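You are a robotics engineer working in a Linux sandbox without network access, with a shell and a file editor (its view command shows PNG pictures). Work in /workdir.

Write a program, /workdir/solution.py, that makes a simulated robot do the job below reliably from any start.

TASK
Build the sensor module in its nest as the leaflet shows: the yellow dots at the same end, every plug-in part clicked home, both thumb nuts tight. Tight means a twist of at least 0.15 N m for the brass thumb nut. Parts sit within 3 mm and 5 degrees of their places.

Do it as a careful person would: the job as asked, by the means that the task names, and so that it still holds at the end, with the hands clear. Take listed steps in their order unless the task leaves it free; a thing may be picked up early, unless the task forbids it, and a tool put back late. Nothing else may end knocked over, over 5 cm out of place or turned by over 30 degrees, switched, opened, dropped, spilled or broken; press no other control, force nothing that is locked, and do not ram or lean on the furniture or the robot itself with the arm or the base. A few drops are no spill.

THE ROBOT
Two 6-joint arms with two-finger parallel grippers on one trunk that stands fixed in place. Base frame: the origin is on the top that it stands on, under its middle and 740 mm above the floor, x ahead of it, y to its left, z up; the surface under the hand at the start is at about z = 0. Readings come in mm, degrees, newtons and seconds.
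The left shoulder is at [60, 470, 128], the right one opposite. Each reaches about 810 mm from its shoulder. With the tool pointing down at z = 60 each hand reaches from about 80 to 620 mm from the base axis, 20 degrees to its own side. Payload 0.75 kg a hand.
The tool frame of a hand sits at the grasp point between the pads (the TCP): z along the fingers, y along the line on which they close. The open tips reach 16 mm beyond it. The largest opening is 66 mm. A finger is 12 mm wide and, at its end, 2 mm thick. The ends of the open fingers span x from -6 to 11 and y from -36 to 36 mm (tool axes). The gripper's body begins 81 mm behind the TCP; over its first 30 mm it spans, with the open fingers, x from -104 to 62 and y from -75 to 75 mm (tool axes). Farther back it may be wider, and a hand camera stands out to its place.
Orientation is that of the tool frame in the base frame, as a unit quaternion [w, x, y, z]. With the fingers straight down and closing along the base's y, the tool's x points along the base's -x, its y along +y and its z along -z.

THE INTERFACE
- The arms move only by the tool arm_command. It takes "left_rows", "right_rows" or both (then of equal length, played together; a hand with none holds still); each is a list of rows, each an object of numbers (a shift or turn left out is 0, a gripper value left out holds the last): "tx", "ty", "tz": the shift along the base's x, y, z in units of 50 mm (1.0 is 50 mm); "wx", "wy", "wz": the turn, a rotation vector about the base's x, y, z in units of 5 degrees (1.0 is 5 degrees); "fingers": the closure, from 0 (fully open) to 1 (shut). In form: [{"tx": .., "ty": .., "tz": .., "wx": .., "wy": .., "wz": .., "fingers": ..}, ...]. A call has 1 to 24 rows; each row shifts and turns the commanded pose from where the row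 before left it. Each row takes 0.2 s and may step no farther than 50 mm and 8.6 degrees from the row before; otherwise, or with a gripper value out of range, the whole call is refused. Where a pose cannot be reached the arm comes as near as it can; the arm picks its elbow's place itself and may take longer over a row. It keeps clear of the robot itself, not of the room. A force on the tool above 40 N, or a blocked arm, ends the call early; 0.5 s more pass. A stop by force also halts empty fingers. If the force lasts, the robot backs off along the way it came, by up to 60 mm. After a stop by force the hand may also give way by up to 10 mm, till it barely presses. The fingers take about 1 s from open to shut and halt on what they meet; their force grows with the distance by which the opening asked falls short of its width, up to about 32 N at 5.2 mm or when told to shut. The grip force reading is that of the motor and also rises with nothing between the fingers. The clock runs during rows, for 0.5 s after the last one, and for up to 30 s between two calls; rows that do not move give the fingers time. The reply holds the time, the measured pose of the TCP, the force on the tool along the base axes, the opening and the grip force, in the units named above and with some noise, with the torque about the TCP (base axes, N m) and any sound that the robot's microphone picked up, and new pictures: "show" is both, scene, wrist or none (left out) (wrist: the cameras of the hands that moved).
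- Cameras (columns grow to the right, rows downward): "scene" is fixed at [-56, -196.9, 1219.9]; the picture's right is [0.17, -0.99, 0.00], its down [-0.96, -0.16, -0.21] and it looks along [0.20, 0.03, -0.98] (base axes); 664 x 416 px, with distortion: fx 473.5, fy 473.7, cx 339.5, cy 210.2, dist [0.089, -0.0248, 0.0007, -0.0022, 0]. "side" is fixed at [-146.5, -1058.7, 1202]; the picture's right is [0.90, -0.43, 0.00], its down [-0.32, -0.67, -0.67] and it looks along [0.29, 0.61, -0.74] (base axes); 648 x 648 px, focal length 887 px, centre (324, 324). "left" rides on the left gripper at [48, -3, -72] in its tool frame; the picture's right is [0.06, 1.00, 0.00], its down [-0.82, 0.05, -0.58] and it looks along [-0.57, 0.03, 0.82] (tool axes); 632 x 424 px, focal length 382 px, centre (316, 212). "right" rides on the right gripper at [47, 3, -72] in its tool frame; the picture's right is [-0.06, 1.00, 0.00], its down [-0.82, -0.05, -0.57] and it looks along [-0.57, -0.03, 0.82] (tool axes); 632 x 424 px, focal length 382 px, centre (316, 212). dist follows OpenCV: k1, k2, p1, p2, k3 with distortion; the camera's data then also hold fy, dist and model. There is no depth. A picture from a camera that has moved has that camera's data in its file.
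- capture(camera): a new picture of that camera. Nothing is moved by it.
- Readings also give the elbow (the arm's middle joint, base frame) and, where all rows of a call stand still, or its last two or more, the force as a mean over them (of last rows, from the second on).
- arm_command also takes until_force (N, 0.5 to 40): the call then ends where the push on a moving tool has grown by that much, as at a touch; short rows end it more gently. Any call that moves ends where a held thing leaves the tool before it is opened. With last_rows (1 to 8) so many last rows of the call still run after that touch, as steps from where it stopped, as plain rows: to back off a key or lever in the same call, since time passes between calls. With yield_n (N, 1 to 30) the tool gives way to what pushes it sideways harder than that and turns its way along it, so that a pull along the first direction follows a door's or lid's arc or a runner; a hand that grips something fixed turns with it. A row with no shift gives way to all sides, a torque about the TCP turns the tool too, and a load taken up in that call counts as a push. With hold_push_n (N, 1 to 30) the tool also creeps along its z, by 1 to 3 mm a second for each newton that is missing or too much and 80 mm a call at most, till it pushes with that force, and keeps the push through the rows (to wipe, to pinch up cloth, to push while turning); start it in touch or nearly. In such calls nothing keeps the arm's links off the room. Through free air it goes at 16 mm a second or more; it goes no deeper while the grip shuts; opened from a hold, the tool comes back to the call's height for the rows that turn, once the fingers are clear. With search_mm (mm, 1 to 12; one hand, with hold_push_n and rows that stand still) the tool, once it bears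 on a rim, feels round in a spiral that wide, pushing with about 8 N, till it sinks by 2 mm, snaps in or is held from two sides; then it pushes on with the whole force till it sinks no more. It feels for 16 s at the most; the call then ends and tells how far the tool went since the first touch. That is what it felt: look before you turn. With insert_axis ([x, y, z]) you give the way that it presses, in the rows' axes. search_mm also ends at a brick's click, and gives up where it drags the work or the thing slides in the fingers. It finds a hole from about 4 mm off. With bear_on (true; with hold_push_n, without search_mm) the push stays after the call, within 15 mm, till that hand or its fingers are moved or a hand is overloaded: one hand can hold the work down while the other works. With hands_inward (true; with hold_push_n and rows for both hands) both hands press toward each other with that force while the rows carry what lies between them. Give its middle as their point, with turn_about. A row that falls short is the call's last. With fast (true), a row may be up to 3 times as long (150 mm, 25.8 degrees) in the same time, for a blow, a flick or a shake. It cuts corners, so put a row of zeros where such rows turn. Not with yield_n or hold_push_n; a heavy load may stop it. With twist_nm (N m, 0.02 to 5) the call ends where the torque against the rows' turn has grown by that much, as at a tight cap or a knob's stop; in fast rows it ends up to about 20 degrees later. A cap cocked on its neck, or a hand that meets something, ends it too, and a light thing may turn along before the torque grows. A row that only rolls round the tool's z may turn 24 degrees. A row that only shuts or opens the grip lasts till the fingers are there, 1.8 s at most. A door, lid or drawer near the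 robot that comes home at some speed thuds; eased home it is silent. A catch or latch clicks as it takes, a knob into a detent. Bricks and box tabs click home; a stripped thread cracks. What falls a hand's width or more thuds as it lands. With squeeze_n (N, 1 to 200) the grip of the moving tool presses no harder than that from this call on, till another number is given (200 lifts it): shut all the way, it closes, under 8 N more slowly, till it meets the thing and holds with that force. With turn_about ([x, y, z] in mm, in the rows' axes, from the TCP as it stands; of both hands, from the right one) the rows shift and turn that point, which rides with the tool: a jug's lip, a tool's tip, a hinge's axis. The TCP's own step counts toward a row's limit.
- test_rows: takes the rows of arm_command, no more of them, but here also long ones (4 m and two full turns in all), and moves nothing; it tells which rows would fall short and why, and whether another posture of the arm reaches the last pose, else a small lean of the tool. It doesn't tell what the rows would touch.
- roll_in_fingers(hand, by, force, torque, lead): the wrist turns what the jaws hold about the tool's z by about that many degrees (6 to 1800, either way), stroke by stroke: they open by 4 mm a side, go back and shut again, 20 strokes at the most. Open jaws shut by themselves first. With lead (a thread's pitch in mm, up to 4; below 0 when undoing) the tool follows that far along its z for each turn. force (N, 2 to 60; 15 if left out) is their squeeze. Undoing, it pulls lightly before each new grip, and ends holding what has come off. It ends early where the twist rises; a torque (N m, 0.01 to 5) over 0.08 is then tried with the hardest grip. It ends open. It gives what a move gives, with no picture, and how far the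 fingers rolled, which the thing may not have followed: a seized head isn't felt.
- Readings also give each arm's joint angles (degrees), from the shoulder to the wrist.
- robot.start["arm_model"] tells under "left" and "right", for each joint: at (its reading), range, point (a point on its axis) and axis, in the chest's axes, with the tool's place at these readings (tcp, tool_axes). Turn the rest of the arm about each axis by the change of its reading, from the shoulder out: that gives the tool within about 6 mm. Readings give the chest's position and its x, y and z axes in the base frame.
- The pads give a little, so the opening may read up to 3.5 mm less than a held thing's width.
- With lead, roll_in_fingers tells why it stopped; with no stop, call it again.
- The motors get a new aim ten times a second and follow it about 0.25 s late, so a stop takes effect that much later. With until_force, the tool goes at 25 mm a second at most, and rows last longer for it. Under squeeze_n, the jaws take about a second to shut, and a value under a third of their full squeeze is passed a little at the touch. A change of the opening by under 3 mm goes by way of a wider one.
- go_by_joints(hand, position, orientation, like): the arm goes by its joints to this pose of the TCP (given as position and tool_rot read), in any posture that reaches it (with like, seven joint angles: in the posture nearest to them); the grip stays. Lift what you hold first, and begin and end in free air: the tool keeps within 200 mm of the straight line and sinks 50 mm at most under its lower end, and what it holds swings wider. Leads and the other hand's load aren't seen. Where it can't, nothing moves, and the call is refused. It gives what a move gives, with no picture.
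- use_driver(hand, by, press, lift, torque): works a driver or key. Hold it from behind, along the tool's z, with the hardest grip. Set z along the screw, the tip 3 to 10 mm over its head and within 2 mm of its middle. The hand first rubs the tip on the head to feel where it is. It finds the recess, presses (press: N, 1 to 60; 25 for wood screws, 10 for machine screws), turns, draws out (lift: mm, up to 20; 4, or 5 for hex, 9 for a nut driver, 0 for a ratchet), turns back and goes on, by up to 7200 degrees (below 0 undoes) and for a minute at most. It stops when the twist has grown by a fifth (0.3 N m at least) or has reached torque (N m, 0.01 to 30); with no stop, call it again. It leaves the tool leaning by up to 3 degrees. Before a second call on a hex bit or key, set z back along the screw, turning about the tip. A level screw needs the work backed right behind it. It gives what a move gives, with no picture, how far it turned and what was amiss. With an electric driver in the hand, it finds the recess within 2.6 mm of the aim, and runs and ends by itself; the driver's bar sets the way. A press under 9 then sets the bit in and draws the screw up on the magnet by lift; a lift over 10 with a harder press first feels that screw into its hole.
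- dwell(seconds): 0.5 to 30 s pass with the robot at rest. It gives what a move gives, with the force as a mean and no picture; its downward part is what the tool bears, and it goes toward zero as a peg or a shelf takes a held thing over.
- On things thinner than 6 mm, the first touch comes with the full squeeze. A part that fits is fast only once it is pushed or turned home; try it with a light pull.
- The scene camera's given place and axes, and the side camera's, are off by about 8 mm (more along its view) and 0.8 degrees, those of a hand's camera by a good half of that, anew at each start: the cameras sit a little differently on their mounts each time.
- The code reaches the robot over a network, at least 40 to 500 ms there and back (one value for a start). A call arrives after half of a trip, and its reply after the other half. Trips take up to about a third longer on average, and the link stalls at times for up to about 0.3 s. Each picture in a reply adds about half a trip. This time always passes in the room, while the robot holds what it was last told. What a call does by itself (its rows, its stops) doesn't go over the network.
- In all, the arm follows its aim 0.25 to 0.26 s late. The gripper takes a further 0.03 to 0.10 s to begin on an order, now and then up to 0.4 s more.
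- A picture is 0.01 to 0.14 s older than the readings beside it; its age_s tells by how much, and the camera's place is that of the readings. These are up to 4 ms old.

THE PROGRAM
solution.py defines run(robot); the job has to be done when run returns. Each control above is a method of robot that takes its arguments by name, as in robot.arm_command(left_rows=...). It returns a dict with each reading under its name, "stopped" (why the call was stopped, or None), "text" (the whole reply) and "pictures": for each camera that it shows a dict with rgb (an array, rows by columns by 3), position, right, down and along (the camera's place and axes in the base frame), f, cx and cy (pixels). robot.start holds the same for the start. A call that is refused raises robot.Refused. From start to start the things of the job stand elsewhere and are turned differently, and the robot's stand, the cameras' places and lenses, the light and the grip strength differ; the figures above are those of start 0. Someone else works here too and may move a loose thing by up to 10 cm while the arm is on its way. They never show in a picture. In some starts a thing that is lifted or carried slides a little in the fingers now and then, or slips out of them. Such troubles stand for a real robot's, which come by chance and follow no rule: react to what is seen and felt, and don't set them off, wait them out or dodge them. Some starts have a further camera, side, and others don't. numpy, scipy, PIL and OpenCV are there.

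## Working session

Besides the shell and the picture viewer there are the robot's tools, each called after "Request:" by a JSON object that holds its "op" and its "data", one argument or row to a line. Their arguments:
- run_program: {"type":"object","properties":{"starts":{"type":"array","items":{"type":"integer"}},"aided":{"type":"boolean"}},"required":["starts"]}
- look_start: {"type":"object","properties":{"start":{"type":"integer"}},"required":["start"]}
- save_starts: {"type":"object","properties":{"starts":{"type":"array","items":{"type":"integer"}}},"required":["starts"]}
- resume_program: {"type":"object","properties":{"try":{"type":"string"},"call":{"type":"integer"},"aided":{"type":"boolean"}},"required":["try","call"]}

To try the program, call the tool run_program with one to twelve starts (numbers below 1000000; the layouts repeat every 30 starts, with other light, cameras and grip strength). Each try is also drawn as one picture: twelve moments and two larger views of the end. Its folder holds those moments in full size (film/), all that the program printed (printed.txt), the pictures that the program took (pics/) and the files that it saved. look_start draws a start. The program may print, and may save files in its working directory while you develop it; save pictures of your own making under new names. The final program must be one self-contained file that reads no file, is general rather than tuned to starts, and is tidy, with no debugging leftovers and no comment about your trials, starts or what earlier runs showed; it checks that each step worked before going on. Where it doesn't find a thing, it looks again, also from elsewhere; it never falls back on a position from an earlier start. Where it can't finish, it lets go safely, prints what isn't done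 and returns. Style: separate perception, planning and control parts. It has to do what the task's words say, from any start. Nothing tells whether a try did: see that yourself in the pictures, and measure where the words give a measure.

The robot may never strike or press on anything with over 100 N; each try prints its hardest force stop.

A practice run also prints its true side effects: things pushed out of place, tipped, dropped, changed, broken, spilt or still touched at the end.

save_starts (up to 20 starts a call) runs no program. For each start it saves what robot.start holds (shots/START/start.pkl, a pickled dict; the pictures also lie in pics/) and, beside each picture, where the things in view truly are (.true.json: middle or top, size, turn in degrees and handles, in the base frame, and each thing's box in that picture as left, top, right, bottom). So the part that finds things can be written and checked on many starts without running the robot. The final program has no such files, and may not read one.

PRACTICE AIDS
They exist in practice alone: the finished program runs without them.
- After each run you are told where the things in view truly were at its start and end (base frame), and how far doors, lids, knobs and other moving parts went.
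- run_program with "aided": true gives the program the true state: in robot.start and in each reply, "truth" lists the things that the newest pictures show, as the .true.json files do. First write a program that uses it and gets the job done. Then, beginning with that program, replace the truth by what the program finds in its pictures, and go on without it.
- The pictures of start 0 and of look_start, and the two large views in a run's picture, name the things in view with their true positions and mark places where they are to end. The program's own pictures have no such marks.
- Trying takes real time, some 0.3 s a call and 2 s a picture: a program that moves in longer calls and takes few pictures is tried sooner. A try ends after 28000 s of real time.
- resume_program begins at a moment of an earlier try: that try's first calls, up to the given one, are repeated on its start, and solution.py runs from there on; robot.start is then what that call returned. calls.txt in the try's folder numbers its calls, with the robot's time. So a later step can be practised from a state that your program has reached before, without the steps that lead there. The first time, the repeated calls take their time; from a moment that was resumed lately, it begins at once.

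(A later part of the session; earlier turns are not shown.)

```bash
cd /workdir && cat src/c3_layout.py src/c4_calibration.py src/c5_parts.py src/c6_bench.py
```

```text
# =============================================================================
# Perception: colours, and the large things as seen from above
# =============================================================================

AREA_LOW, AREA_HIGH = np.array([-200.0, -860.0]), np.array([800.0, 860.0])


def colour_masks(rgb):
    """Sorts white-balanced colours into the classes that the things of the job have."""
    hue, saturation, value = np.moveaxis(cv2.cvtColor(rgb.astype(np.float32), cv2.COLOR_RGB2HSV), -1, 0)
    vivid = (saturation > 0.42) & (saturation * value > 22)
    blue = (hue > 195) & (hue < 245)
    return {"bench": blue & (saturation > 0.27) & (saturation < 0.62) & (value > 62),
            "dark": (value < 105) & (saturation < 0.25),
            "light": (value >= 105) & (saturation < 0.25),
            "clear": (hue > 150) & (hue < 235) & (saturation > 0.05) & (saturation < 0.3) & (value > 85),
            "white": (value >= 112) & (saturation < 0.2),
            "red": vivid & ((hue < 14) | (hue > 340)),
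            "warm": (saturation > 0.35) & (saturation * value > 14) & (hue >= 14) & (hue < 75),
            "green": (saturation > 0.3) & (saturation * value > 16) & (hue > 100) & (hue < 170),
            "blue": blue & (hue > 214) & (saturation > 0.62) & (value > 70)}


class Mosaic:
    """The share of the views that show each colour class at each place of a level plane."""

    CELL = 4.0

    def __init__(self, views, height):
        xs, ys = (np.arange(low, high, self.CELL) for low, high in zip(AREA_LOW, AREA_HIGH))
        self.points = np.stack([*np.meshgrid(xs, ys, indexing="ij"), np.full((len(xs), len(ys)), float(height))], -1)
        self.share, total = {}, np.full(self.points.shape[:2], 1e-6)
        for view in views:
            pixels = view.project(self.points)
            steepness = -unit(self.points - view.eye)[..., 2]
            weight = view.sees(pixels) * (view.depth(self.points) > 20) * steepness ** 4
            total += weight
            for name, mask in colour_masks(view.colours(pixels)).items():
                self.share[name] = self.share.get(name, 0) + weight * mask
        self.share = {name: (share / total).astype(np.float32) for name, share in self.share.items()}
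        self.seen = total > 1e-3

    def under(self, thing, margin):
        local = apply(inverse(thing.frame), self.points)[..., :2]
        return ((local > thing.solid.low[:2] - margin) & (local < thing.solid.high[:2] + margin)).all(-1)

    def rectangles(self, inside, outside, length, width, yaws=range(0, 180, 5), open_behind=False):
        """The likeliest places and turns of a rectangle of one look on a ground of another, the best first."""
        reach = int((np.hypot(length, width) / 2 + 24) / self.CELL)
        grid = np.stack(np.meshgrid(*[np.arange(-reach, reach + 1) * self.CELL] * 2, indexing="ij"), -1)
        scores = []
        for yaw in yaws:
            local = grid @ turn(Z * yaw)[:2, :2]
            beyond = (np.abs(local) - [length / 2, width / 2]).max(-1)
            core, ring = beyond < 0, (beyond > 2) & (beyond < 24) & ~(open_behind & (local[..., 0] > 0))
            scores.append(sum(cv2.filter2D(share, -1, (kernel / kernel.sum()).astype(np.float32), borderType=0)
                              for share, kernel in ((inside, core), (outside, ring))))
        best = np.max(scores, 0)
        while best.max() > 0.5:
            cell = np.unravel_index(best.argmax(), best.shape)
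            yield flat_pose(*self.points[cell][:2], 0, yaws[np.argmax([score[cell] for score in scores])])
            best[np.linalg.norm(self.points - self.points[cell], axis=2) < length / 2] = -np.inf


def coverage(view, thing):
    """How much of a thing's top the view has in sight, weighted by its size in the picture."""
    solid = thing.solid
    grid = np.stack(np.meshgrid(*np.linspace(solid.low, solid.high, 9).T[:2], solid.high[2]), -1).reshape(-1, 3)
    points = apply(thing.frame, grid)
    depth = view.depth(points)
    return float((view.sees(view.project(points)) * (depth > 20) / np.maximum(depth, 250)).mean() * view.focal)


def locate(view, thing, others=(), reach=70, spread=(15, 15, 15, 5, 5, 5), turns=range(-8, 9, 2)):
    """Fits a thing whose place in the picture is only roughly known."""
    others = overlapping(view, thing, others)
    frame = search(view, outline(view, thing, others, 7), reach, turns) @ thing.frame
    return fit_thing(view, Thing(thing.kind, frame), spread, others, reaches=(14, 8, 5, 4))


# kind: height at which it is looked for, its colours, the size of that patch, the turns that it may have
LARGE = {"nest": (12, ("light",), 350, 100, (0, 180)), "tray": (8, ("dark",), 209, 219, (0, 90, 180, 270)),
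         "board": (4, ("green",), 180, 46, (0, 180)), "cover": (30, ("clear",), 230, 66, (0,))}


def find_large(kind, views, known=(), spread=(15, 15, 15, 5, 5, 5)):
    """The best fit of a large thing and the view that gave it, leaving out the places of known things."""
    height, colours, length, width, turns = LARGE[kind]
    mosaic = Mosaic(views, height)
    inside = sum(mosaic.share[name] for name in colours)
    for other in known:
        inside[mosaic.under(other, 5)] = 0
    best = Fit(np.eye(4)), None
    for place in itertools.islice(mosaic.rectangles(inside, mosaic.share["bench"] - inside, length, width), 3):
        for yaw in turns:
            thing = Thing(kind, place @ flat_pose(0, 0, 0, yaw) @ pose(-SHAPES[kind].middle * [1, 1, 0]))
            view = max(views, key=lambda view: coverage(view, thing))
            fit = locate(view, thing, known, 45, spread)
            if fit.count > 100 and fit.support > best[0].support:
                best = fit, view
        if best[0].support > 0.55:
            break
    return best


def find_leaflet(ground, known):
    """The leaflet, by the light strip that it shows along its foot."""
    light = ground.share["light"].copy()
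    for other in known:
        light[ground.under(other, 15)] = 0
    places = ground.rectangles(light, ground.share["bench"] - light, 50, 420, range(-45, 46, 3), open_behind=True)
    place = next(places, None)
    return None if place is None else Thing("leaflet", place @ pose(-27 * X))
# =============================================================================
# Perception: the joints' true zeros, from views of the nest
# =============================================================================

def levelled(frame):
    return flat_pose(*frame[:2, 3], 0, heading(frame[:3, 0]))


class Calibration:
    """Finds the joint offsets of both arms, and the nest's place, that make all views of it agree."""

    OFFSET_SPREAD = np.array([1.2, 0.4, 0.4, 2.5, 2.5, 2.5])
    VIEW_SPREAD = np.array([0.5, 0.5, 0.6, 0.35, 0.35, 0.12])

    def __init__(self, arms):
        self.arms, self.sightings, self.nest = arms, [], None

    def add(self, shot, fit):
        """Takes in a fit of the nest made with the present offsets."""
        middle = fit.frame @ pose(SHAPES["nest"].middle)
        doubt = np.linalg.inv(fit.information + 1e-4 * np.eye(6)) + np.diag(self.VIEW_SPREAD ** 2)
        self.sightings.append((shot, inverse(shot.tool) @ middle, np.linalg.cholesky(np.linalg.inv(doubt)).T))
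        if self.nest is None:
            self.nest = levelled(fit.frame)

    def misses(self, unknowns):
        offsets = dict(zip(self.arms, unknowns[:12].reshape(2, 6)))
        middle = flat_pose(*unknowns[12:14], 0, unknowns[14]) @ pose(SHAPES["nest"].middle)
        rows = [weights @ difference(shot.arm.kinematics.forward(shot.reading + offsets[shot.arm]) @ seen, middle)
                for shot, seen, weights in self.sightings]
        return np.concatenate(rows + [offset / self.OFFSET_SPREAD for offset in offsets.values()])

    def solve(self):
        start = np.r_[self.arms[0].offsets, self.arms[1].offsets, self.nest[:2, 3], heading(self.nest[:3, 0])]
        start = least_squares(self.misses, start, max_nfev=6).x
        unknowns = least_squares(self.misses, start, loss="soft_l1", f_scale=2.0, max_nfev=8).x
        self.arms[0].offsets, self.arms[1].offsets = unknowns[:12].reshape(2, 6)
        self.nest = flat_pose(*unknowns[12:14], 0, unknowns[14])
# =============================================================================
# Perception: the small parts
# =============================================================================

KINDS_OF_COLOUR = {"red": ("red card",), "blue": ("blue card",), "green": ("plug",),
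                   "warm": ("fuse", "nut", "yellow card"), "white": ("spacer", "relay")}
ROUND = ("spacer", "nut")
FAN = np.array([[np.cos(a), np.sin(a)] for a in np.radians(np.arange(0, 360, 15))]).T


def resting_turns(kind):
    """The ways in which a small part can rest: its turn, the yaw after which it looks the same, and the rarity."""
    upright, side, end, head = np.eye(3), turn(Y * 90), turn(X * 90), turn(Y * 180)
    if kind == "spacer":
        return [(upright, 15, 0), (side, 180, 1)]
    if kind == "nut":
        return [(upright, 15, 0), (head, 15, 3), (side, 360, 2), (turn(Y * 51), 360, 2)]
    if kind == "fuse":
        return [(side, 360, 0), (upright, 180, 5), (end, 360, 5), (head, 180, 5)]
    return [(upright, 180, 0), (side, 360, 1), (end, 360, 1), (head, 180, 3)]


def resting(kind, rotation, x, y, floor):
    """The pose of a part with its middle over a place and its lowest corner on a floor."""
    solid = SHAPES[kind]
    middle = rotation @ solid.middle
    return pose((x - middle[0], y - middle[1], floor - (solid.corners @ rotation[2]).min()), rotation)


def floor_under(point, things):
    return TRAY_TOP if any(t.kind == "tray" and t.distance([*point[:2], 4])[0] < 0 for t in things) else 0.0


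@dataclass
class Blob:
    colour: str
    pixels: np.ndarray
    place: np.ndarray
    floor: float
    range: float


def find_blobs(view, large):
    """Patches of a part's colour and size that none of the large things accounts for."""
    masks, blobs = colour_masks(view.smooth), []
    for colour in KINDS_OF_COLOUR:
        mask = cv2.morphologyEx((masks[colour] & ~view.hidden).astype(np.uint8), cv2.MORPH_OPEN, np.ones((2, 2), np.uint8))
        count, labels, stats, centres = cv2.connectedComponentsWithStats(
            cv2.morphologyEx(mask, cv2.MORPH_CLOSE, np.ones((5, 5), np.uint8)))
        for label in np.flatnonzero(stats[1:, 4] >= 12) + 1:
            floor = floor_under(view.at_height(centres[label], 18.0), large)
            place = view.at_height(centres[label], floor + 10.0)
            scale = view.depth(place) / view.focal
            if not (50 < stats[label, 4] * scale ** 2 < 1900 and stats[label, 2:4].max() * scale < 62):
                continue
            pixels = np.argwhere(labels == label)[:, ::-1]
            hiding = [thing for thing in large if thing.kind != "tray"]
            covered = cast(hiding, view.eye, view.rays(pixels[::len(pixels) // 30 + 1]))[3] >= 0
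            ring = np.round(view.project(place * [1, 1, 0] + 36 * np.c_[FAN.T, 0 * FAN[0]])).astype(int)
            ring = ring[view.sees(ring)]
            if covered.mean() < 0.6 and (floor > 0 or masks["bench"][ring[:, 1], ring[:, 0]].sum() > 0.3 * len(ring)):
                whole = view.sees(pixels[:, None] + 2 * CUBE[::2, :2]).all()
                slant = max(angle_between(view.eye - place, Z) - 35, 0)
                blobs.append(Blob(colour, pixels, place, floor, norm(view.eye - place) + 10 * slant + 500 * (not whole)))
    return blobs


def guesses(view, blob, kind):
    """For each way of resting, the poses whose coloured outline is most like the blob: misfit, rarity and thing."""
    solid = SHAPES[kind]
    coloured = np.concatenate([hull for hull, piece in zip(solid.hulls, solid.pieces)
                               if piece.colour == solid.pieces[0].colour])
    extents = (blob.pixels @ FAN).max(0) + 0.5
    for rotation, period, rarity in resting_turns(kind):
        ranked = []
        for yaw in range(0, period, 15):
            frame = resting(kind, turn(Z * yaw) @ rotation, *blob.place[:2], blob.floor)
            misses = extents - (view.project(apply(frame, coloured)) @ FAN).max(0)
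            shift = FAN @ misses * 2 / len(misses)
            middle = apply(frame, solid.middle)
            frame = shifted(frame, view.at_height(view.project(middle) + shift, middle[2]) - middle)
            ranked.append((np.std(misses - shift @ FAN) + 0.3 * abs(misses.mean()), yaw, frame))
        ranked.sort(key=lambda entry: entry[0])
        taken = []
        for miss, yaw, frame in ranked:
            if len(taken) < max(period // 90, 1) and all(abs(wrapped(yaw - other, period)) > 50 for other in taken):
                taken.append(yaw)
                yield miss * view.depth(blob.place) / view.focal, rarity, Thing(kind, frame)


def unlikeness(view, thing, others, pixels):
    """How badly the picture agrees at these pixels with the thing being there; each face has its own shading."""
    _, colour, gloss, owner = cast([thing, *others], view.eye, view.rays(pixels))
    steps = contrast(view.smooth[pixels[:, 1], pixels[:, 0]], colour)
    faces = np.unique((colour / 12).round() @ [1, 32, 1024], return_inverse=True)[1]
    means = np.stack([np.bincount(faces, step) for step in steps.T], 1) / np.bincount(faces)[:, None]
    leeway = np.where(owner[:, None] == 0, [0.35, 0.3, 0.2, 0.45], [0.25, 0.1, 0.1, 0.1])
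    leeway[gloss, 0] = 0.7
    steps -= 0.9 * means[faces].clip(-leeway, leeway)
    return float((np.linalg.norm(steps, axis=1) - 0.08).clip(0, 0.6).mean())


def surroundings(view, middle, radius):
    size = radius * view.focal / view.depth(middle)
    steps = np.linspace(-size, size, 36)
    grid = np.stack(np.meshgrid(steps, steps), -1).reshape(-1, 2)
    pixels = np.round(grid[np.hypot(*grid.T) <= size] + view.project(middle)).astype(int)
    return pixels[view.sees(pixels)]


RESTING, LEANING = (4, 4, 0.7, 0.7, 0.7, 10), (4, 4, 4, 7, 7, 5)


def identify(view, blob, others, kinds=None, tries=10):
    """The part that a blob most likely is, in its likeliest pose."""
    options = sorted((guess for kind in kinds or KINDS_OF_COLOUR[blob.colour] for guess in guesses(view, blob, kind)),
                     key=lambda guess: guess[0] + 0.3 * guess[1])
    others = overlapping(view, options[0][2], others, 30)
    pixels = surroundings(view, blob.place, norm(options[0][2].solid.high - options[0][2].solid.low) / 2 + 1)
    results = []
    for miss, rarity, thing in options[:tries]:
        if miss < 2 * options[0][0] + 1.5:
            fit = fit_thing(view, thing, RESTING, others, reaches=(6, 4))
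            thing = Thing(thing.kind, fit.frame)
            thing.doubt = unlikeness(view, thing, others, pixels) + 0.08 * (1 - fit.support) + 0.01 * rarity
            thing.seen_from = blob.range
            results.append(thing)
    return min(results, key=lambda thing: thing.doubt)


def refit(view, thing, others, spread=RESTING):
    """A part's exact pose in a near view: resting flat, or leaning if the picture says so."""
    flat = fit_thing(view, thing, spread, others, reaches=(18, 9, 5, 4))
    leaning = fit_thing(view, Thing(thing.kind, flat.frame), LEANING, others, reaches=(10, 6, 4))
    return leaning if leaning.support > flat.support + 0.04 else flat
# =============================================================================
# Perception: what is known of the bench
# =============================================================================

class Bench:
    """The fixtures, the loose things and those that are built in already."""

    def __init__(self, arms):
        self.shoulders = [arm.kinematics.shoulder * [1, 1, 0] for arm in arms]
        self.fixtures = [Thing("mast", np.eye(4))] + [Thing("arm base", pose(place)) for place in self.shoulders]
        self.loose, self.built = [], []
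        self.nest = self.bare = self.clutter = None

    @property
    def things(self):
        return self.fixtures + self.built + self.loose

    @property
    def large(self):
        return self.fixtures + self.built + [thing for thing in self.loose if thing.kind in LARGE]

    def without(self, *some):
        return [thing for thing in self.things if not any(thing is other for other in some)]

    def of_kind(self, kind):
        return [thing for thing in self.loose if thing.kind == kind]

    def replace(self, kind, things):
        self.loose = [thing for thing in self.loose if thing.kind != kind] + things

    def note_large(self, kind, views):
        known = [thing for thing in self.large if thing.kind != kind]
        spread = (15, 15, 8, 8, 8, 5) if kind == "board" else (15, 15, 2, 0.5, 0.5, 5)
        fit, view = find_large(kind, views, known, spread)
        if fit.support > 0.3:
            self.replace(kind, [Thing(kind, fit.frame if kind == "board" else levelled(fit.frame))])

    def note_ground(self, views):
        """Finds the leaflet, the bare parts of the bench and dark things that have no model."""
        ground = Mosaic(views, 0)
        leaflet = find_leaflet(ground, self.large)
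        self.fixtures += [leaflet] if leaflet else []
        self.bare = ground.share["bench"] > 0.6
        dark = ground.share["dark"] > 0.7
        for thing in self.large:
            dark[ground.under(thing, 30)] = False
        self.clutter = 16 * ndimage.binary_opening(dark, np.ones((2, 2))).astype(np.uint8)

    def note_parts(self, views):
        """Takes in the small parts that the views show, unless they are known from a better view."""
        order = list(KINDS_OF_COLOUR)
        sightings = [(view, blob) for view in views for blob in find_blobs(view, self.large)
                     if min(norm(blob.place - place) for place in self.shoulders) < 700]
        for view, blob in sorted(sightings, key=lambda pair: (order.index(pair[1].colour), pair[1].range)):
            sight = view.eye + np.outer(view.depth(blob.place) + np.arange(-24, 25, 4), view.rays(blob.pixels.mean(0)))
            near = [thing for thing in self.loose if thing.kind not in LARGE and thing.distance(sight).min() < 6]
            stale = [thing for thing in near if thing.kind in KINDS_OF_COLOUR[blob.colour] and blob.range < 0.8 * thing.seen_from]
            if len(stale) < len(near) and not stale:
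                continue
            thing = identify(view, blob, self.without(*stale))
            if thing.doubt < 0.45:
                self.loose = [other for other in self.loose if other not in stale] + [thing]
```

```bash
cd /workdir && cat src/d1_kinematics.py src/d2_clearance.py src/d3_grasps.py
```

```text
# =============================================================================
# Planning: the arm's kinematics
# =============================================================================

JOINTS = [0, 1, 3, 4, 5, 6]


class Kinematics:
    """One arm as its motors read it: waist, shoulder, elbow and a roll-pitch-roll wrist."""

    def __init__(self, start, side):
        model = start["arm_model"][side]
        points = np.array(model["point"])[JOINTS]
        at = np.array(model["at"])[JOINTS]
        way = float(np.sign(model["axis"][0][2]))
        self.signs = np.array([way, 1, 1, way, 1, way])
        self.shoulder = points[1] + np.round(start["chest position"])
        upper = points[2] - points[1]
        self.upper = norm(upper)
        self.crank = float(np.degrees(np.arcsin(
            upper @ turn(Z * way * at[0])[:, 0] / self.upper))) - at[1]
        self.fore = norm(points[4] - points[2])
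        self.hand = norm(np.array(model["tcp"]) - points[4])
        self.limits = np.array(model["range"])[JOINTS] + [3.0, -3.0]
        self.limits[2] = 12.0, 146.0
        self.limits[4, 0] = 14.0

    def chain(self, joints):
        """The elbow's and the wrist's place, the joints' axes and the tool's pose."""
        q = np.asarray(joints) * self.signs
        waist = turn(Z * q[0])
        elbow = self.shoulder + self.upper * (waist @ turn(Y * (q[1] + self.crank))[:, 2])
        fore = waist @ turn(Y * (q[1] + q[2]))
        wrist = elbow + self.fore * fore[:, 2]
        rolled = fore @ turn(Z * q[3])
        rotation = rolled @ turn(Y * q[4]) @ turn(Z * q[5])
        axes = np.array([Z, waist[:, 1], waist[:, 1], fore[:, 2], rolled[:, 1], rotation[:, 2]])
        tool = pose(wrist + self.hand * rotation[:, 2], rotation)
        return elbow, wrist, axes * self.signs[:, None], tool

    def forward(self, joints):
        return self.chain(joints)[3]

    def jacobian(self, joints):
        """The tool's shift (mm) and turn (degrees) for a degree at each joint."""
        elbow, wrist, axes, tool = self.chain(joints)
        levers = tool[:3, 3] - np.array([self.shoulder, self.shoulder, elbow, wrist, wrist, wrist])
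        return np.vstack([np.radians(np.cross(axes, levers)).T, axes.T])

    def solve(self, tool, slack=0.0):
        """The elbow-up joint angles for a pose, or None if it lies out of reach."""
        wrist = tool[:3, 3] - self.hand * tool[:3, 2] - self.shoulder
        cosine = (wrist @ wrist - self.upper ** 2 - self.fore ** 2) / (2 * self.upper * self.fore)
        if abs(cosine) > 1:
            return None
        bend = np.arccos(cosine)
        lean = np.arctan2(np.hypot(wrist[0], wrist[1]), wrist[2]) - np.arctan2(
            self.fore * np.sin(bend), self.upper + self.fore * cosine)
        waist = heading(wrist)
        rest = (turn(Z * waist) @ turn(Y * np.degrees(lean + bend))).T @ tool[:3, :3]
        joints = self.signs * [
            waist, np.degrees(lean) - self.crank, np.degrees(bend) + self.crank,
            heading(rest[:, 2]), angle_between(rest[:, 2], Z), heading([-rest[2, 0], rest[2, 1]])]
        return joints if self.room(joints) >= -slack else None

    def room(self, joints):
        """How far the nearest joint is from its limit."""
        return float(min((joints - self.limits[:, 0]).min(), (self.limits[:, 1] - joints).min()))

    def weight(self, joints):
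        """The torque (N m) that the links' weight puts on each joint."""
        elbow, wrist, axes, tool = self.chain(joints)
        pivots = np.array([self.shoulder, self.shoulder, elbow, wrist, wrist, wrist])
        links = ((0.3 * self.shoulder + 0.7 * elbow, 7.7, 2), ((elbow + wrist) / 2, 7.2, 4),
                 (wrist + tool[:3, :3] @ [-5, 0, 75], 7.4, 6))
        torques = np.zeros(6)
        for centre, load, count in links:
            levers = (centre - pivots[:count]) / 1000
            torques[:count] += load * (axes[:count, 1] * levers[:, 0] - axes[:count, 0] * levers[:, 1])
        return torques
# =============================================================================
# Planning: room for the hand
# =============================================================================

def face_points(a, b, c, gap):
    """A grid of points on the parallelogram with the corner a and its neighbours b and c."""
    a, b, c = np.array([a, b, c], float)
    u, v = (np.linspace(0, 1, int(norm(end - a) / gap) + 2) for end in (b, c))
    return (a + u[:, None, None] * (b - a) + v[:, None] * (c - a)).reshape(-1, 3)


BODY_POINTS = np.concatenate([
    face_points((-104, -32, -86), (-104, 32, -86), (-30, -32, -84), 15),
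    face_points((-104, -32, -110), (-104, 32, -110), (-100, -32, -135), 20),
    face_points((-30, -76, -81), (-30, 76, -81), (36, -76, -81), 20),
    face_points((61, -18, -62), (61, 18, -62), (34, -18, -81), 12),
    face_points((70, -18, -78), (70, 18, -78), (60, -18, -108), 14),
    face_points((-45, -45, -200), (-45, 45, -200), (45, -45, -200), 45)])


@functools.lru_cache(maxsize=None)
def finger_points(width, opening):
    """Points on the fingers in all places between two openings, in the tool frame."""
    points = []
    for side, back in itertools.product((1, -1), (0, 3, 7, 12, 18, 26, 36, 50, 66)):
        inner, outer = finger_corners(width, side, back), finger_corners(opening, side, back)
        points.append(face_points(inner[0], inner[2], outer[1], 3.5 + back / 6))
    return np.concatenate(points)


class Terrain:
    """How high things stand over each square millimetre, as they are and widened by some margins."""

    MARGINS = (0, 2, 4, 7, 11, 16)
    TALL = 255

    def __init__(self, things, unknown=None):
        heights = np.zeros((AREA_HIGH - AREA_LOW).astype(int), np.uint8)
        hulls = [apply(thing.frame, hull) for thing in things for hull in thing.solid.hulls]
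        for hull in sorted(hulls, key=lambda hull: hull[:, 2].max()):
            corners = np.round(4 * (hull[:, :2] - AREA_LOW)[:, ::-1]).astype(np.int32)
            cv2.fillConvexPoly(heights, cv2.convexHull(corners), round(min(hull[:, 2].max(), self.TALL)), shift=2)
        if unknown is not None:
            heights = np.maximum(heights, cv2.resize(unknown, heights.shape[::-1], interpolation=cv2.INTER_NEAREST))
        layers = [heights]
        for more in np.diff(self.MARGINS):
            layers.append(cv2.dilate(layers[-1], cv2.getStructuringElement(cv2.MORPH_ELLIPSE, (2 * more + 1,) * 2)))
        self.layers = np.array(layers)

    def heights(self, points):
        """The heights under points, one row for each margin."""
        cells = (points[:, :2] - AREA_LOW + 0.5).astype(int).clip(0, np.array(self.layers.shape[1:]) - 1)
        heights = self.layers[:, cells[:, 0], cells[:, 1]].astype(float)
        heights[heights == self.TALL] = np.inf
        return heights

    def margin(self, points):
        """The widest margin by which all the points clear everything; below zero if they don't."""
        clear = int((self.heights(points) <= points[:, 2]).all(1).sum())
        return self.MARGINS[clear - 1] if clear else -1

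    def room(self, tool, width, opening):
        """The margin that the hand has at a pose."""
        body = self.margin(apply(tool, BODY_POINTS) - 6 * Z) - 4
        return min(self.margin(apply(tool, finger_points(width, opening))), 2 * body)


def arm_points(kinematics, joints, carried):
    """Points on the underside of the forearm, the hand and what it carries."""
    elbow, wrist, _, tool = kinematics.chain(joints)
    fingers = finger_points(OPEN, OPEN)[::6]
    return np.vstack([np.linspace(elbow, wrist, 10) - 40 * Z, apply(tool, np.vstack([BODY_POINTS, fingers, carried]))])


def path_is_clear(kinematics, path, terrain, carried):
    for begin, end in zip(path, path[1:]):
        count = int(np.abs(end - begin) @ [0.5, 0.5, 0.5, 0.2, 0.2, 0.15]) + 2
        for joints in np.linspace(begin, end, count + 1)[1:-1]:
            if terrain.margin(arm_points(kinematics, joints, carried) - 10 * Z) < 11:
                return False
    return True


def drawn_back(kinematics, joints, radius, height):
    """A posture with the same waist and roll, but with the hand upright, high and no farther out than `radius`."""
    reach = np.clip(norm((kinematics.forward(joints)[:3, 3] - kinematics.shoulder)[:2]), 210, radius)
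    posture = kinematics.solve(pose(kinematics.shoulder * [1, 1, 0] + [reach, 0, height], tool_down()))
    posture[[0, 5]] = joints[[0, 5]]
    return posture


def route(kinematics, begin, end, terrain, carried=np.zeros((0, 3))):
    """A path of joint angles between two raised postures that keeps clear of everything."""
    for radius, height in ((480, 170), (330, 220), (230, 280)):
        first, last = (drawn_back(kinematics, joints, radius, height) for joints in (begin, end))
        for path in ([end], [last, end], [first, end], [first, last, end]):
            if path_is_clear(kinematics, [begin, *path], terrain, carried):
                return path
    raise Setback("there is no free way for the hand")


def overhead(kinematics, tool, height):
    """A posture as far above a pose as can be reached, up to a height of the tool."""
    for z in np.arange(max(height, tool[2, 3]), tool[2, 3] - 10, -10.0):
        joints = kinematics.solve(shifted(tool, Z * max(z - tool[2, 3], 0)), slack=2.0)
        if joints is not None:
            return joints
    raise Setback(f"{tool[:3, 3].round()} is out of reach")


def viewpoint(arm, target, distance, terrain, spin=None, azimuth=None, carried=np.zeros((0, 3))):
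    """A posture from which the hand's camera looks steeply at a place, or None.

    `spin` is the roll that the wrist should have, `azimuth` the direction in which the camera should look.
    """
    kinematics, options = arm.kinematics, []
    sight = unit([-0.4, 0, 1])
    bearing = heading(target - kinematics.shoulder)
    for roll, lean in itertools.product(range(-150, 180, 30), range(-30, 60, 10)):
        rotation = tool_down(bearing, lean) @ turn(Z * roll)
        tool = pose(target - rotation @ (arm.mount[:3, 3] + distance * sight), rotation)
        slant, joints = angle_between(rotation @ sight, -Z), kinematics.solve(tool)
        if joints is not None and slant < 42:
            cost = (abs(slant - 24) / 10) ** 2 + abs(lean) / 30
            cost += np.abs(joints - arm.joints)[3:].max() / 60 if spin is None else abs(roll - spin) / 20
            cost += 0 if azimuth is None else abs(wrapped(heading(rotation @ sight) - azimuth)) / 15
            options.append((cost, joints))
    for _, joints in sorted(options, key=lambda option: option[0]):
        if terrain.margin(arm_points(kinematics, joints, carried) - 20 * Z) >= 16:
            return joints
    return None
# =============================================================================
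# Planning: grasps, and regrasps by way of the bench
# =============================================================================

PAD = np.array([PAD_X, 0, TIP - 4.9])
# for each kind: the axis along which the fingers close, the width there and the point between the pads
GRIPS = {"spacer": [(Y, 12.0, (0, 0, 8.6))], "nut": [(Y, 23.8, (0, 0, 11.5))],
         "board": [(Y, 29.0, (-9.5, 0, PCB + 5.9))], "cover": [(Y, 57.2, (0, 0, 42))],
         "plug": [(Y, 28.0, (0, 0, 16)), (X, 13.0, (0, 0, 16))],
         "relay": [(Y, 28.0, (0, 0, 21)), (X, 13.9, (0, 0, 21))],
         "fuse": [(Y, 26.0, (0, 0, 17)), (X, 8.4, (0, 0, 17))],
         **{kind: [(Y, 27.7, (0, 0, 22)), (X, 6.7, (0, 0, 25))] for kind in CARD_COLOURS}}
ANGLES = np.array([base + more for base in (0, 90, 180, 270) for more in (-48, -30, -20, -10, 0, 10, 20, 30, -42, -36, 36)])
MARGIN_COST = {0: 7.0, 2: 2.5, 4: 1.0, 6: 0.7, 7: 0.4, 11: 0.1, 14: 0.0, 16: 0.0}


@dataclass
class Hold:
    """A way for an arm to hold a part that has a given pose."""
    arm: object
    key: tuple
    tool: np.ndarray
    width: float
    opening: float
    cost: float


@functools.lru_cache(maxsize=None)
def grasps(kind):
    """All poses of the tool in a part's frame, each with its name and the width that it grips."""
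    found = []
    for (number, (axis, width, point)), angle in itertools.product(enumerate(GRIPS[kind]), ANGLES):
        along = turn(axis * angle) @ -Z
        rotation = np.stack([np.cross(axis, along), axis, along], 1)
        found.append(((number, angle), pose(point - rotation @ PAD, rotation), width))
    return found


def likenesses(kind, frame):
    """The poses of a part that can't be told from this one."""
    if kind == "board":
        return [frame]
    if kind not in ROUND:
        return [frame, frame @ flat_pose(0, 0, 0, 180)]
    level = frame @ flat_pose(0, 0, 0, heading(frame[2, :2]))
    frames = [level @ flat_pose(0, 0, 0, yaw) for yaw in range(0, 360, 20 if abs(frame[2, 2]) > 0.9 else 180)]
    if kind == "spacer":
        frames += [other @ pose(Z * SPACER_HEIGHT, turn(Y * 180)) for other in frames]
    return frames


def nearest_likeness(kind, goal, frame):
    """Of the poses that look like the goal, the one turned most like the frame."""
    best = max(likenesses(kind, goal), key=lambda other: np.sum(other[:3, :3] * frame[:3, :3]))
    return best @ flat_pose(0, 0, 0, heading(frame[:3, 0] @ best[:3, :3])) if kind in ROUND else best


def pinched(kind, grasp):
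    """A part's pose in the tool frame after the closing fingers have centred it."""
    across = grasp[1, :3]
    face = across * [1, 1, 0] if kind in ROUND else across * (np.abs(across) == np.abs(across).max())
    point = np.array(GRIPS[kind][0][2], float)
    return pose(apply(grasp, point) * [1, 0, 1], grasp[:3, :3] @ swing(face, across)) @ pose(-point)


def rising(tool):
    """The direction nearest to the vertical in which the open fingers can leave a part."""
    return unit(Z - tool[:3, 1] * tool[2, 1])


def assess(arm, tool, width, terrain):
    """The best opening for a grasp and how awkward that grasp is, or None if it can't be made."""
    postures = []
    for height in (0, 32):
        postures.append(arm.kinematics.solve(shifted(tool, rising(tool) * height)))
        if postures[-1] is None:
            return None
    options = []
    for spare, doubt in ((14, 0.0), (7, 0.8)):
        opening = min(width + spare, OPEN)
        room = terrain.room(tool, width, opening)
        if room >= 0:
            options.append((MARGIN_COST[room] + doubt, opening))
        if room >= 7:
            break
    if not options:
        return None
    cost, opening = min(options)
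    strain = max(1 - min(map(arm.kinematics.room, postures)) / 12, 0)
    return opening, cost + 2 * strain + (angle_between(tool[:3, 2], -Z) / 25) ** 2


def settled(tool, width, terrain):
    """A grasp raised just so far that the fingertips stay off what the part rests on."""
    tips = apply(tool, finger_points(width, width + 7))
    tips = tips[tips[:, 2] < tips[:, 2].min() + 6]
    return shifted(tool, Z * max((terrain.heights(tips)[0] + 1.0 - tips[:, 2]).max(), 0))


def holds(arms, thing, terrain, seated=False):
    """The best hold of each arm for each grasp of a part; when seated, only grasps that can put it in."""
    most_tilt = 51 if not seated or thing.kind == "fuse" else 22
    best = {}
    for frame in likenesses(thing.kind, thing.frame):
        for name, grasp, width in grasps(thing.kind):
            tool = frame @ grasp
            if -tool[2, 2] < np.cos(np.radians(most_tilt)) or abs(tool[2, 1]) > 0.7 or (seated and name[0] > 0):
                continue
            raised = settled(tool, width, terrain)
            lift = raised[2, 3] - tool[2, 3]
            if lift > (1.0 if seated else 5.0):
                continue
            for arm in arms:
                verdict, key = assess(arm, raised, width, terrain), (arm.side, *name)
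                if verdict and (key not in best or verdict[1] + 0.1 * lift < best[key].cost):
                    best[key] = Hold(arm, key, raised, width, verdict[0], verdict[1] + 0.1 * lift)
    return best


def link(takes, gives):
    """The cheapest pair of holds with the same grasp: cost, hold to take and hold to give."""
    pairs = [(takes[key].cost + gives[key].cost, takes[key], gives[key]) for key in takes if key in gives]
    return min(pairs, key=lambda pair: pair[0], default=(np.inf, None, None))


@dataclass
class Move:
    """One carry of a part: how it is taken, how it is let go, and its pose then."""
    take: Hold
    give: Hold
    goal: np.ndarray
    final: bool


def plan_move(arms, thing, seat, terrain, spots, tried=()):
    """The next carry on a part's way to its seat: straight there, or to the bench for a better grasp."""
    kind = thing.kind
    takes = holds(arms, thing, terrain)
    for key, hold in takes.items():
        hold.cost += 2.5 * sum(key[:2] == other[:2] and abs(wrapped(key[2] - other[2])) < 7 for other in tried)
    seats = holds(arms, Thing(kind, seat), terrain, seated=True)
    cost, take, give = link(takes, seats)
    plans = [(cost, Move(take, give, seat, True))]
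    stages = []
    turns = [entry for entry in resting_turns(kind) if entry[2] < 3]
    for level, rests in enumerate((turns[:1], turns[1:]) if kind not in ("board", "cover") else (turns[:1],)):
        if min(plan[0] for plan in plans) < 5 + 14 * level + 4 * (kind == "fuse"):
            break
        for (rotation, period, _), spot in itertools.product(rests, spots):
            for yaw in range(0, 360 if kind == "board" else period, 30):
                frame = resting(kind, turn(Z * yaw) @ rotation, *spot, 0.0)
                if terrain.heights(spanned(Thing(kind, frame)))[3].max() == 0:
                    gives = holds(arms, Thing(kind, frame), terrain)
                    stages.append((link(gives, seats)[0] + 4, gives, frame))
        useful = sorted(stages, key=lambda stage: stage[0])[:30]
        for rest, gives, frame in stages:
            rest = min([rest] + [link(gives, onward)[0] + 4 + later for later, onward, _ in useful])
            cost, take, give = link(takes, gives)
            plans.append((cost + rest, Move(take, give, frame, False)))
    cost, move = min(plans, key=lambda plan: plan[0])
    if not np.isfinite(cost):
        raise Setback(f"no grasp brings the {kind} to its place")
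    return move


def spanned(thing):
    """Points all over a thing's underside."""
    low, high = thing.solid.low, thing.solid.high
    return np.vstack([thing.corners, apply(thing.frame, face_points(low, [high[0], *low[1:]], [low[0], high[1], low[2]], 8))])


def free_spots(bench, terrain, count=4):
    """Bare places on the bench, with the most room around them, that lie apart from each other."""
    step = int(Mosaic.CELL)
    bare = ndimage.binary_closing(bench.bare, np.ones((3, 3))) & (terrain.layers[0, ::step, ::step] == 0)
    room = ndimage.distance_transform_edt(bare) * step
    places = np.stack(np.indices(room.shape), -1) * step + AREA_LOW
    reaches = np.array([np.linalg.norm(places - shoulder[:2], axis=2) for shoulder in bench.shoulders])
    room[(reaches.min(0) < 250) | (reaches.min(0) > 540) | (places[..., 0] < 60) | (places[..., 0] > 480)] = 0
    spots = []
    for number in range(count):
        liking = np.minimum(room, 70) - 0.02 * np.abs(reaches.min(0) - 380)
        liking -= 0.5 * (reaches.max(0) - 560).clip(0) if number < 2 else 0.1 * (reaches[0] - 480).clip(0)
        cell = np.unravel_index(np.where(room > 28, liking, -np.inf).argmax(), room.shape)
        if room[cell] > 28:
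            spots.append(places[cell])
            room[np.linalg.norm(places - places[cell], axis=2) < 110] = 0
    return spots


@dataclass
class Seat:
    """Where a part belongs: its pose on the thing that takes it, and how far above that they first meet."""
    kind: str
    on: str
    frame: np.ndarray
    entry: float


def leaflet_steps():
    """The seats in the leaflet's order; of two like parts, the one that is harder to get at comes first."""
    sockets = {kind: [Seat(kind, "board", pose((x, 0, SOCKET_TOP - NOSE)), NOSE) for other, x, *_ in SOCKETS if other == kind]
               for kind, *_ in SOCKETS}
    return [*(Seat("spacer", "nest", pose((x, y, HOUSING_TOP)), POST_TOP - HOUSING_TOP) for x, y in POSTS),
            Seat("board", "nest", pose(Z * (HOUSING_TOP + SPACER_HEIGHT)), POST_TOP - HOUSING_TOP - SPACER_HEIGHT),
            *(sockets[kind][0] for kind in (*CARD_COLOURS, "relay")), *sockets["fuse"][::-1], *sockets["plug"],
            Seat("cover", "nest", pose(Z * HOUSING_TOP), STUD_TOP - HOUSING_TOP),
            *(Seat("nut", "nest", pose((x, 0, HOUSING_TOP + EAR)), STUD_TOP - HOUSING_TOP - EAR) for x in STUDS)]
```

```bash
cd /workdir && cat src/e1_arm.py src/f1_look.py src/f2_handle.py
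```

```text
# =============================================================================
# Control: one arm
# =============================================================================

ROW_KEYS, ROW_UNITS = ("tx", "ty", "tz", "wx", "wy", "wz"), np.array([50.0, 50, 50, 5, 5, 5])


def rotation_of(quaternion):
    return Rotation.from_quat(np.roll(quaternion, -1)).as_matrix()


class Arm:
    """Moves an arm by its true joint angles, making up for its sag and its joints' friction."""

    SAG = np.array([0, -0.16, -0.095, -0.8, -0.8, 0])
    SAG_BASE = np.array([0, -0.27, 0, 0, 0, 0])
    FRICTION = np.array([0.15, 0.3, 0.35, 0.13, 0.18, 0.15])
    FRICTION_UNDER_LOAD = np.array([0, 0.11, 0, 0, 0, 0])
    STIFFNESS = np.array([0.75, 4.6, 4.0, 0.18, 0.65, 0.18])

    def __init__(self, robot, side):
        self.robot, self.side = robot, side
        self.kinematics = Kinematics(robot.start, side)
        self.offsets, self.bias = np.zeros(6), np.zeros(6)
        self.command, self.gain = None, np.ones(3, np.float32)
        self.take(robot.start)
        self.given_mount = self.mount = inverse(self.read_pose()) @ camera_frame(self.reply["pictures"][side])

    def take(self, reply):
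        """Keeps a reply's readings; the tool's place is read more finely than the joints are."""
        self.reply, self.width = reply, reply[self.side + "_width"]
        joints = np.array(reply[self.side + "_joint angles"])[JOINTS]
        levers = self.kinematics.jacobian(joints)[:3]
        miss = reply[self.side + "_position"] - self.kinematics.forward(joints)[:3, 3]
        self.reading = joints + levers.T @ np.linalg.solve(levers @ levers.T + 3 * np.eye(3), miss)

    def read_pose(self):
        return pose(self.reply[self.side + "_position"], rotation_of(self.reply[self.side + "_tool_rot"]))

    @property
    def joints(self):
        return self.reading + self.offsets

    @property
    def tool(self):
        return self.kinematics.forward(self.joints)

    def solve(self, tool):
        joints = self.kinematics.solve(tool, slack=2.0)
        if joints is None:
            raise Setback(f"the {self.side} arm can't reach {tool[:3, 3].round()}")
        return joints

    def shot(self):
        """The newest picture of the hand's camera."""
        if self.side not in (self.reply.get("pictures") or {}):
            self.take(self.robot.capture(camera=self.side))
        return Shot(self, self.reply["pictures"][self.side], self.reading, self.width)

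    def anchor(self):
        """Gives the arm a commanded pose that is known here; the hand must be in free air."""
        command = self.aim(self.joints, 0)
        target = self.kinematics.forward(command)
        orientation = np.roll(Rotation.from_matrix(target[:3, :3]).as_quat(), 1)
        self.take(self.robot.go_by_joints(hand=self.side, position=target[:3, 3].tolist(),
                                          orientation=orientation.tolist(), like=self.reply[self.side + "_joint angles"]))
        self.command, self.bias = command, np.zeros(6)

    def aim(self, joints, ways, force=None):
        """The command that brings the joints there, moving the given ways and exerting a force."""
        weight = self.kinematics.weight(joints)
        command = joints - self.offsets + self.bias + self.SAG_BASE + self.SAG * weight
        if force is not None:
            torques = np.degrees(self.kinematics.jacobian(joints)[:3].T @ force) / 1000
            command = command + torques / self.STIFFNESS
        return command + ways * (self.FRICTION + self.FRICTION_UNDER_LOAD * np.abs(weight))

    def rows_to(self, commands, stride):
        rows, last = [], self.command
        for command in commands:
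            for count in itertools.count(1):
                frames = [self.kinematics.forward(joints) for joints in np.linspace(last, command, count + 1)]
                steps = [difference(after, before) for before, after in zip(frames, frames[1:])]
                if all(norm(step[:3]) <= stride and norm(step[3:]) <= 8.4 for step in steps):
                    break
            rows += [dict(zip(ROW_KEYS, (step / ROW_UNITS).tolist())) for step in steps]
            last = command
        return rows

    def play(self, rows, look=False, **options):
        """Plays rows; returns all that the robot said meanwhile."""
        text = ""
        for first in range(0, len(rows), 24):
            show = "wrist" if look and first + 24 >= len(rows) else "none"
            self.take(self.robot.arm_command(**{self.side + "_rows": rows[first:first + 24]}, show=show, **options))
            text += self.reply["text"]
            if self.reply["stopped"] or "out of reach" in self.reply["text"]:
                self.command = None
                raise Setback(f"the {self.side} arm stopped: {self.reply['stopped'] or 'out of reach'}")
        return text

    def send(self, commands, opening=None, stride=48.0, rest=0, **options):
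        rows = self.rows_to(commands, stride) + [{"tx": 0.0}] * rest
        if opening is not None:
            rows[0] = {**rows[0], "fingers": 1 - opening / OPEN}
        self.command = commands[-1]
        return self.play(rows, **options)

    def travel(self, path, **options):
        """Follows a path of joint angles."""
        self.bias = np.zeros(6)
        ways = np.sign(np.diff([self.joints, *path], axis=0))
        return self.send([self.aim(joints, way) for joints, way in zip(path, ways)], **options)

    def step(self, target, force=None, free=True, **options):
        """A short, exact move: joints that are there already get their command midway in their friction."""
        joints = self.solve(target)
        ways = np.sign(joints - self.joints) * (np.abs(joints - self.joints) > 0.03)
        middle = (self.joints + joints) / 2
        text = self.send([self.aim(middle, ways, force), self.aim(joints, ways, force)], **options)
        self.bias += 0.5 * free * np.abs(ways) * (joints - self.joints).clip(-0.5, 0.5)
        return text

    def grip(self, opening, **options):
        return self.play([{"fingers": 1 - opening / OPEN}], **options)
# =============================================================================
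# Control: moving over the bench and looking at it
# =============================================================================

NOTHING = np.zeros((0, 3))
# the camera's distance from the waist, its bearing (outward is positive), its height and the tool's lean
PARKED = (210, 25, 380, -10)
SWEEP = ((150, 40, 380, -16), (250, 22, 385, -12), (250, -8, 385, -12), (150, -22, 380, -16),
         (270, -38, 380, -12), (290, -66, 375, -12), (150, -85, 380, -16))


def stance(arm, radius, bearing, height, lean):
    shoulder = arm.kinematics.shoulder
    bearing *= np.sign(shoulder[1])
    rotation = tool_down(bearing, lean)
    eye = shoulder * [1, 1, 0] + radius * turn(Z * bearing)[:, 0] + height * Z
    return arm.solve(pose(eye - rotation @ arm.given_mount[:3, 3], rotation))


class Mover:
    """Leads one arm at a time over the bench while the other waits out of the way."""

    def __init__(self, robot):
        self.robot = robot
        self.arms = [Arm(robot, side) for side in ("left", "right")]
        self.bench = Bench(self.arms)
        self.active = None

    def terrain(self, *without):
        return Terrain(self.bench.without(*without), self.bench.clutter)

    def use(self, arm):
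        """Makes this the working arm."""
        if self.active is not None and self.active is not arm:
            self.fly(self.active, stance(self.active, *PARKED))
        self.active = arm

    def fly(self, arm, joints, then=(), terrain=None, carried=NOTHING, **options):
        """Lifts the hand and takes it by a free way to a raised posture, and on from there."""
        if arm.command is None:
            arm.anchor()
        path = [overhead(arm.kinematics, arm.tool, 125.0)] * 2 if arm.tool[2, 3] < 115 else []
        path += route(arm.kinematics, path[0] if path else arm.joints, joints, terrain or self.terrain(), carried)
        arm.travel(path + list(then), **options)

    def hover(self, arm, tool, **options):
        """Brings the hand down to a pose from straight above it."""
        self.use(arm)
        above = overhead(arm.kinematics, tool, max(125.0, tool[2, 3] + 20))
        self.fly(arm, above, [above, arm.solve(tool)], **options)

    def look_at(self, target, distance, arms=None, **wishes):
        """A picture of a place by the first of the arms that can look at it, or None."""
        terrain = self.terrain()
        arms = arms or sorted(self.arms, key=lambda arm: norm(target - arm.kinematics.shoulder) - 120 * (arm is self.active))
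        for arm in arms:
            joints = viewpoint(arm, np.asarray(target, float), distance, terrain, **wishes)
            if joints is not None:
                self.use(arm)
                self.fly(arm, joints, terrain=terrain, opening=OPEN, rest=1, look=True)
                return arm.shot()
        return None

    def sweep(self, arm, more=0):
        """Pictures of an arm's side of the bench from high above."""
        shots = []
        self.use(arm)
        self.fly(arm, stance(arm, *PARKED), opening=OPEN)
        for radius, bearing, height, lean in SWEEP:
            arm.travel([stance(arm, radius, bearing + more, height, lean)], rest=1, look=True)
            shots.append(arm.shot())
        return shots

    def survey(self):
        """Gets to know the cameras, the joints' zeros and where everything lies."""
        for arm in self.arms:
            arm.anchor()
            arm.travel([stance(arm, *PARKED)])
        shots = []
        for arm in self.arms:
            shots += self.sweep(arm)
            calibrate_camera(arm, shots[-len(SWEEP):])
        views = [shot.view() for shot in shots]
        fit, view = find_large("nest", views)
        if fit.support < 0.3:
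            raise Setback("the nest wasn't found")
        calibration = Calibration(self.arms)
        calibration.add(shots[views.index(view)], fit)
        calibration.solve()
        self.calibrate(calibration, shots)
        views = [shot.view() for shot in shots]
        for kind in ("tray", "board", "cover"):
            self.bench.note_large(kind, views)
        self.bench.note_ground(views)
        self.bench.note_parts(views)

    def calibrate(self, calibration, shots):
        """Adds views of the nest, with the wrists turned this way and that."""
        def take_in(shot):
            view, nest = shot.view(), Thing("nest", calibration.nest)
            if angle_between(view.eye - nest.middle, Z) < 48 and coverage(view, nest) > 0.5:
                fit = locate(view, nest, reach=90)
                if fit.support > 0.45:
                    calibration.add(shot, fit)
                    calibration.solve()

        for shot in shots:
            take_in(shot)
        for arm in self.arms[::-1]:
            near_end = np.sign((arm.kinematics.shoulder - calibration.nest[:3, 3]) @ calibration.nest[:3, 0])
            for along, distance, spin in ((40, 330, 0), (0, 300, 90), (50, 290, -90)):
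                shot = self.look_at(apply(calibration.nest, (near_end * along, 0, 20)), distance, [arm], spin=spin)
                if shot is not None:
                    take_in(shot)
                    shots.append(shot)
        self.bench.nest = Thing("nest", calibration.nest)
        self.bench.fixtures.append(self.bench.nest)

    def inspect(self, thing):
        """Looks at a loose thing from near by; returns it as it is found there, or None."""
        shot = self.look_at(thing.middle, 330 if thing.kind in LARGE else 230)
        self.bench.loose.remove(thing)
        if shot is None:
            return None
        if thing.kind in LARGE:
            fit = locate(shot.view(), thing, self.bench.things, 40, (8, 8, 5, 4, 4, 5))
            self.bench.loose += [thing.at(fit.frame)] if fit.support > 0.4 else []
        self.bench.note_parts([shot.view()])
        same = [other for other in self.bench.of_kind(thing.kind) if norm(other.middle - thing.middle) < 25]
        return min(same, key=lambda other: norm(other.middle - thing.middle), default=None)

    def look_around(self, kind, place):
        """Looks for a thing that has left a place; tells whether one more of its kind is known now."""
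        known, views = len(self.bench.of_kind(kind)), []
        for spin in (0, 90, -90):
            shot = self.look_at(place * [1, 1, 0], 390, spin=spin)
            if shot is not None:
                views.append(shot.view())
                if kind in LARGE:
                    self.bench.note_large(kind, views)
                self.bench.note_parts(views[-1:])
            if len(self.bench.of_kind(kind)) > known:
                return True
        return False

    def look_everywhere(self, more):
        """Forgets the loose things and finds them anew."""
        arms = sorted(self.arms, key=lambda arm: arm is not self.active)
        views = [shot.view() for arm in arms for shot in self.sweep(arm, more)]
        self.bench.loose = self.bench.of_kind("tray")
        for kind in ("tray", "board", "cover"):
            if not any(thing.kind == kind for thing in self.bench.built):
                self.bench.note_large(kind, views)
        self.bench.note_parts(views)

    def find(self, kind):
        """A loose thing of a kind, freshly seen from near by."""
        for more in (8, -8, None):
            for _ in range(6):
                if not self.bench.of_kind(kind):
                    break
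                thing = min(self.bench.of_kind(kind), key=lambda thing: thing.doubt + min(thing.seen_from, 1000) / 2000)
                found = self.inspect(thing)
                if found is not None:
                    return found
                self.look_around(kind, thing.middle)
            if more is not None:
                self.look_everywhere(more)
        raise LookupError(f"no {kind} is to be seen")
# =============================================================================
# Control: taking parts and putting them in their places
# =============================================================================

IN_HAND = (2.0, 0.3, 1.5, 1.2, 4.0, 3.0)


class Handler(Mover):
    """Handles one part at a time; `grasp` is the pose of the held part in the tool frame."""

    def __init__(self, robot):
        super().__init__(robot)
        self.held = self.grasp = None

    def reach(self, arm, target, tolerance=0.4, tries=4, **options):
        """Steps to a pose until the readings show it."""
        for _ in range(tries):
            arm.step(target, **options)
            miss = difference(target, arm.tool)
            if norm(miss[:3]) < tolerance and norm(miss[3:]) < 1.5 * tolerance:
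                break

    def take(self, thing, hold):
        """Grips a thing and lifts it."""
        arm, way = hold.arm, rising(hold.tool)
        tips = apply(hold.tool, finger_points(hold.width, hold.opening))[:, 2].min()
        top = apply(thing.frame, GRIPS[thing.kind][0][2])[2] + 5 if thing.kind in LARGE else thing.corners[:, 2].max()
        height = max(top, tips + 10) + 10 + 10 * (thing.kind == "cover") - tips
        self.hover(arm, shifted(hold.tool, way * height), opening=hold.opening, rest=1, look=True)
        fit = refit(arm.shot().view(), thing, self.bench.without(thing))
        if fit.support < 0.3:
            raise Setback(f"the {thing.kind} isn't where it was seen")
        tool = fit.frame @ inverse(thing.frame) @ hold.tool
        thing.frame = fit.frame
        tool = settled(tool, hold.width, self.terrain(thing))
        self.reach(arm, shifted(tool, way * (height - 6)), 0.8, 2)
        self.reach(arm, tool, 0.8, 2)
        arm.grip(0.0)
        if not hold.width - 4.5 < arm.width < hold.width + 2:
            raise Setback(f"the fingers closed to {arm.width:.0f} mm on the {thing.kind}")
        self.held, self.grasp = thing, pinched(thing.kind, inverse(arm.tool) @ thing.frame)
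        self.bench.loose.remove(thing)
        thing.light = 1.0 if thing.kind in LARGE else 0.65
        arm.travel([arm.solve(shifted(tool, way * 30))], stride=12, rest=1, look=True)
        self.check_grasp(arm.shot())

    def check_grasp(self, shot):
        """Measures how the part sits in the fingers."""
        thing, tool = self.held, shot.tool
        thing.frame = tool @ self.grasp
        fit = fit_thing(shot.view(), thing, IN_HAND, self.bench.things, tool @ pose(PAD), (14, 7, 4))
        if fit.support < 0.2:
            raise Setback(f"the {thing.kind} has slipped")
        self.grasp = inverse(tool) @ fit.frame
        thing.frame = fit.frame

    def tool_for(self, goal, like):
        """The tool's pose, near a planned one, that gives the held part a pose."""
        return nearest_likeness(self.held.kind, goal, like @ self.grasp) @ inverse(self.grasp)

    def carry(self, arm, tool):
        """Takes the held part to a pose of the tool and looks."""
        self.hover(arm, tool, carried=apply(self.grasp, spanned(Thing(self.held.kind, np.eye(4)))[::3]), rest=1, look=True)
        shot = arm.shot()
        self.check_grasp(shot)
        return shot

    def let_go(self, arm, opening):
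        """Opens the fingers and lifts them off."""
        thing, self.held = self.held, None
        thing.frame, thing.light = arm.tool @ self.grasp, 1.0
        arm.grip(opening)
        arm.travel([arm.solve(shifted(arm.tool, rising(arm.tool) * 28))], stride=12, rest=1, look=True)
        return thing

    def put_down(self, move):
        """Stands the held part on the bench."""
        arm = move.give.arm
        self.carry(arm, shifted(self.tool_for(move.goal, move.give.tool), Z * 20))
        tool = self.tool_for(move.goal, arm.tool)
        self.reach(arm, shifted(tool, Z * 3), 0.8, 2)
        arm.step(shifted(tool, -Z * 1.5), free=False)
        thing = self.let_go(arm, move.give.opening)
        thing.frame = nearest_likeness(thing.kind, move.goal, thing.frame)
        self.bench.loose.append(thing)
        return thing

    def line_up(self, move, seat, base):
        """Brings the held part over its seat; returns the tool's pose with the part home, as seen from there."""
        arm = move.give.arm
        goal = base.frame @ seat.frame
        shot = self.carry(arm, shifted(self.tool_for(goal, move.give.tool), Z * (seat.entry + 12)))
        fit = fit_thing(shot.view(), base, (2, 2, 1, 0.4, 0.4, 0.6), [*self.bench.things, self.held], pose(goal[:3, 3]), (16, 8, 4))
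        if fit.support < 0.25:
            raise Setback(f"the {base.kind} isn't seen under the {seat.kind}")
        return self.tool_for(fit.frame @ seat.frame, arm.tool)

    def slide_in(self, arm, tool, entry):
        """Lowers the held part till it has entered its seat, trying around the place if it bears on a rim."""
        for aside in (0, 0, *range(1, 13)):
            aim = shifted(tool, (aside > 0) * (0.9 if aside < 7 else 1.8) * turn(Z * 120 * aside + Z * 60 * (aside // 4))[:, 0])
            self.reach(arm, shifted(aim, Z * (entry + 2.0)), 0.35)
            for _ in range(2):
                arm.step(shifted(aim, Z * (entry - 3.5)), free=False)
                if arm.tool[2, 3] < tool[2, 3] + entry - 2.0:
                    return shifted(tool, (arm.tool - tool)[:3, 3] * [1, 1, 0])
        raise Setback(f"the {self.held.kind} doesn't go in")
```

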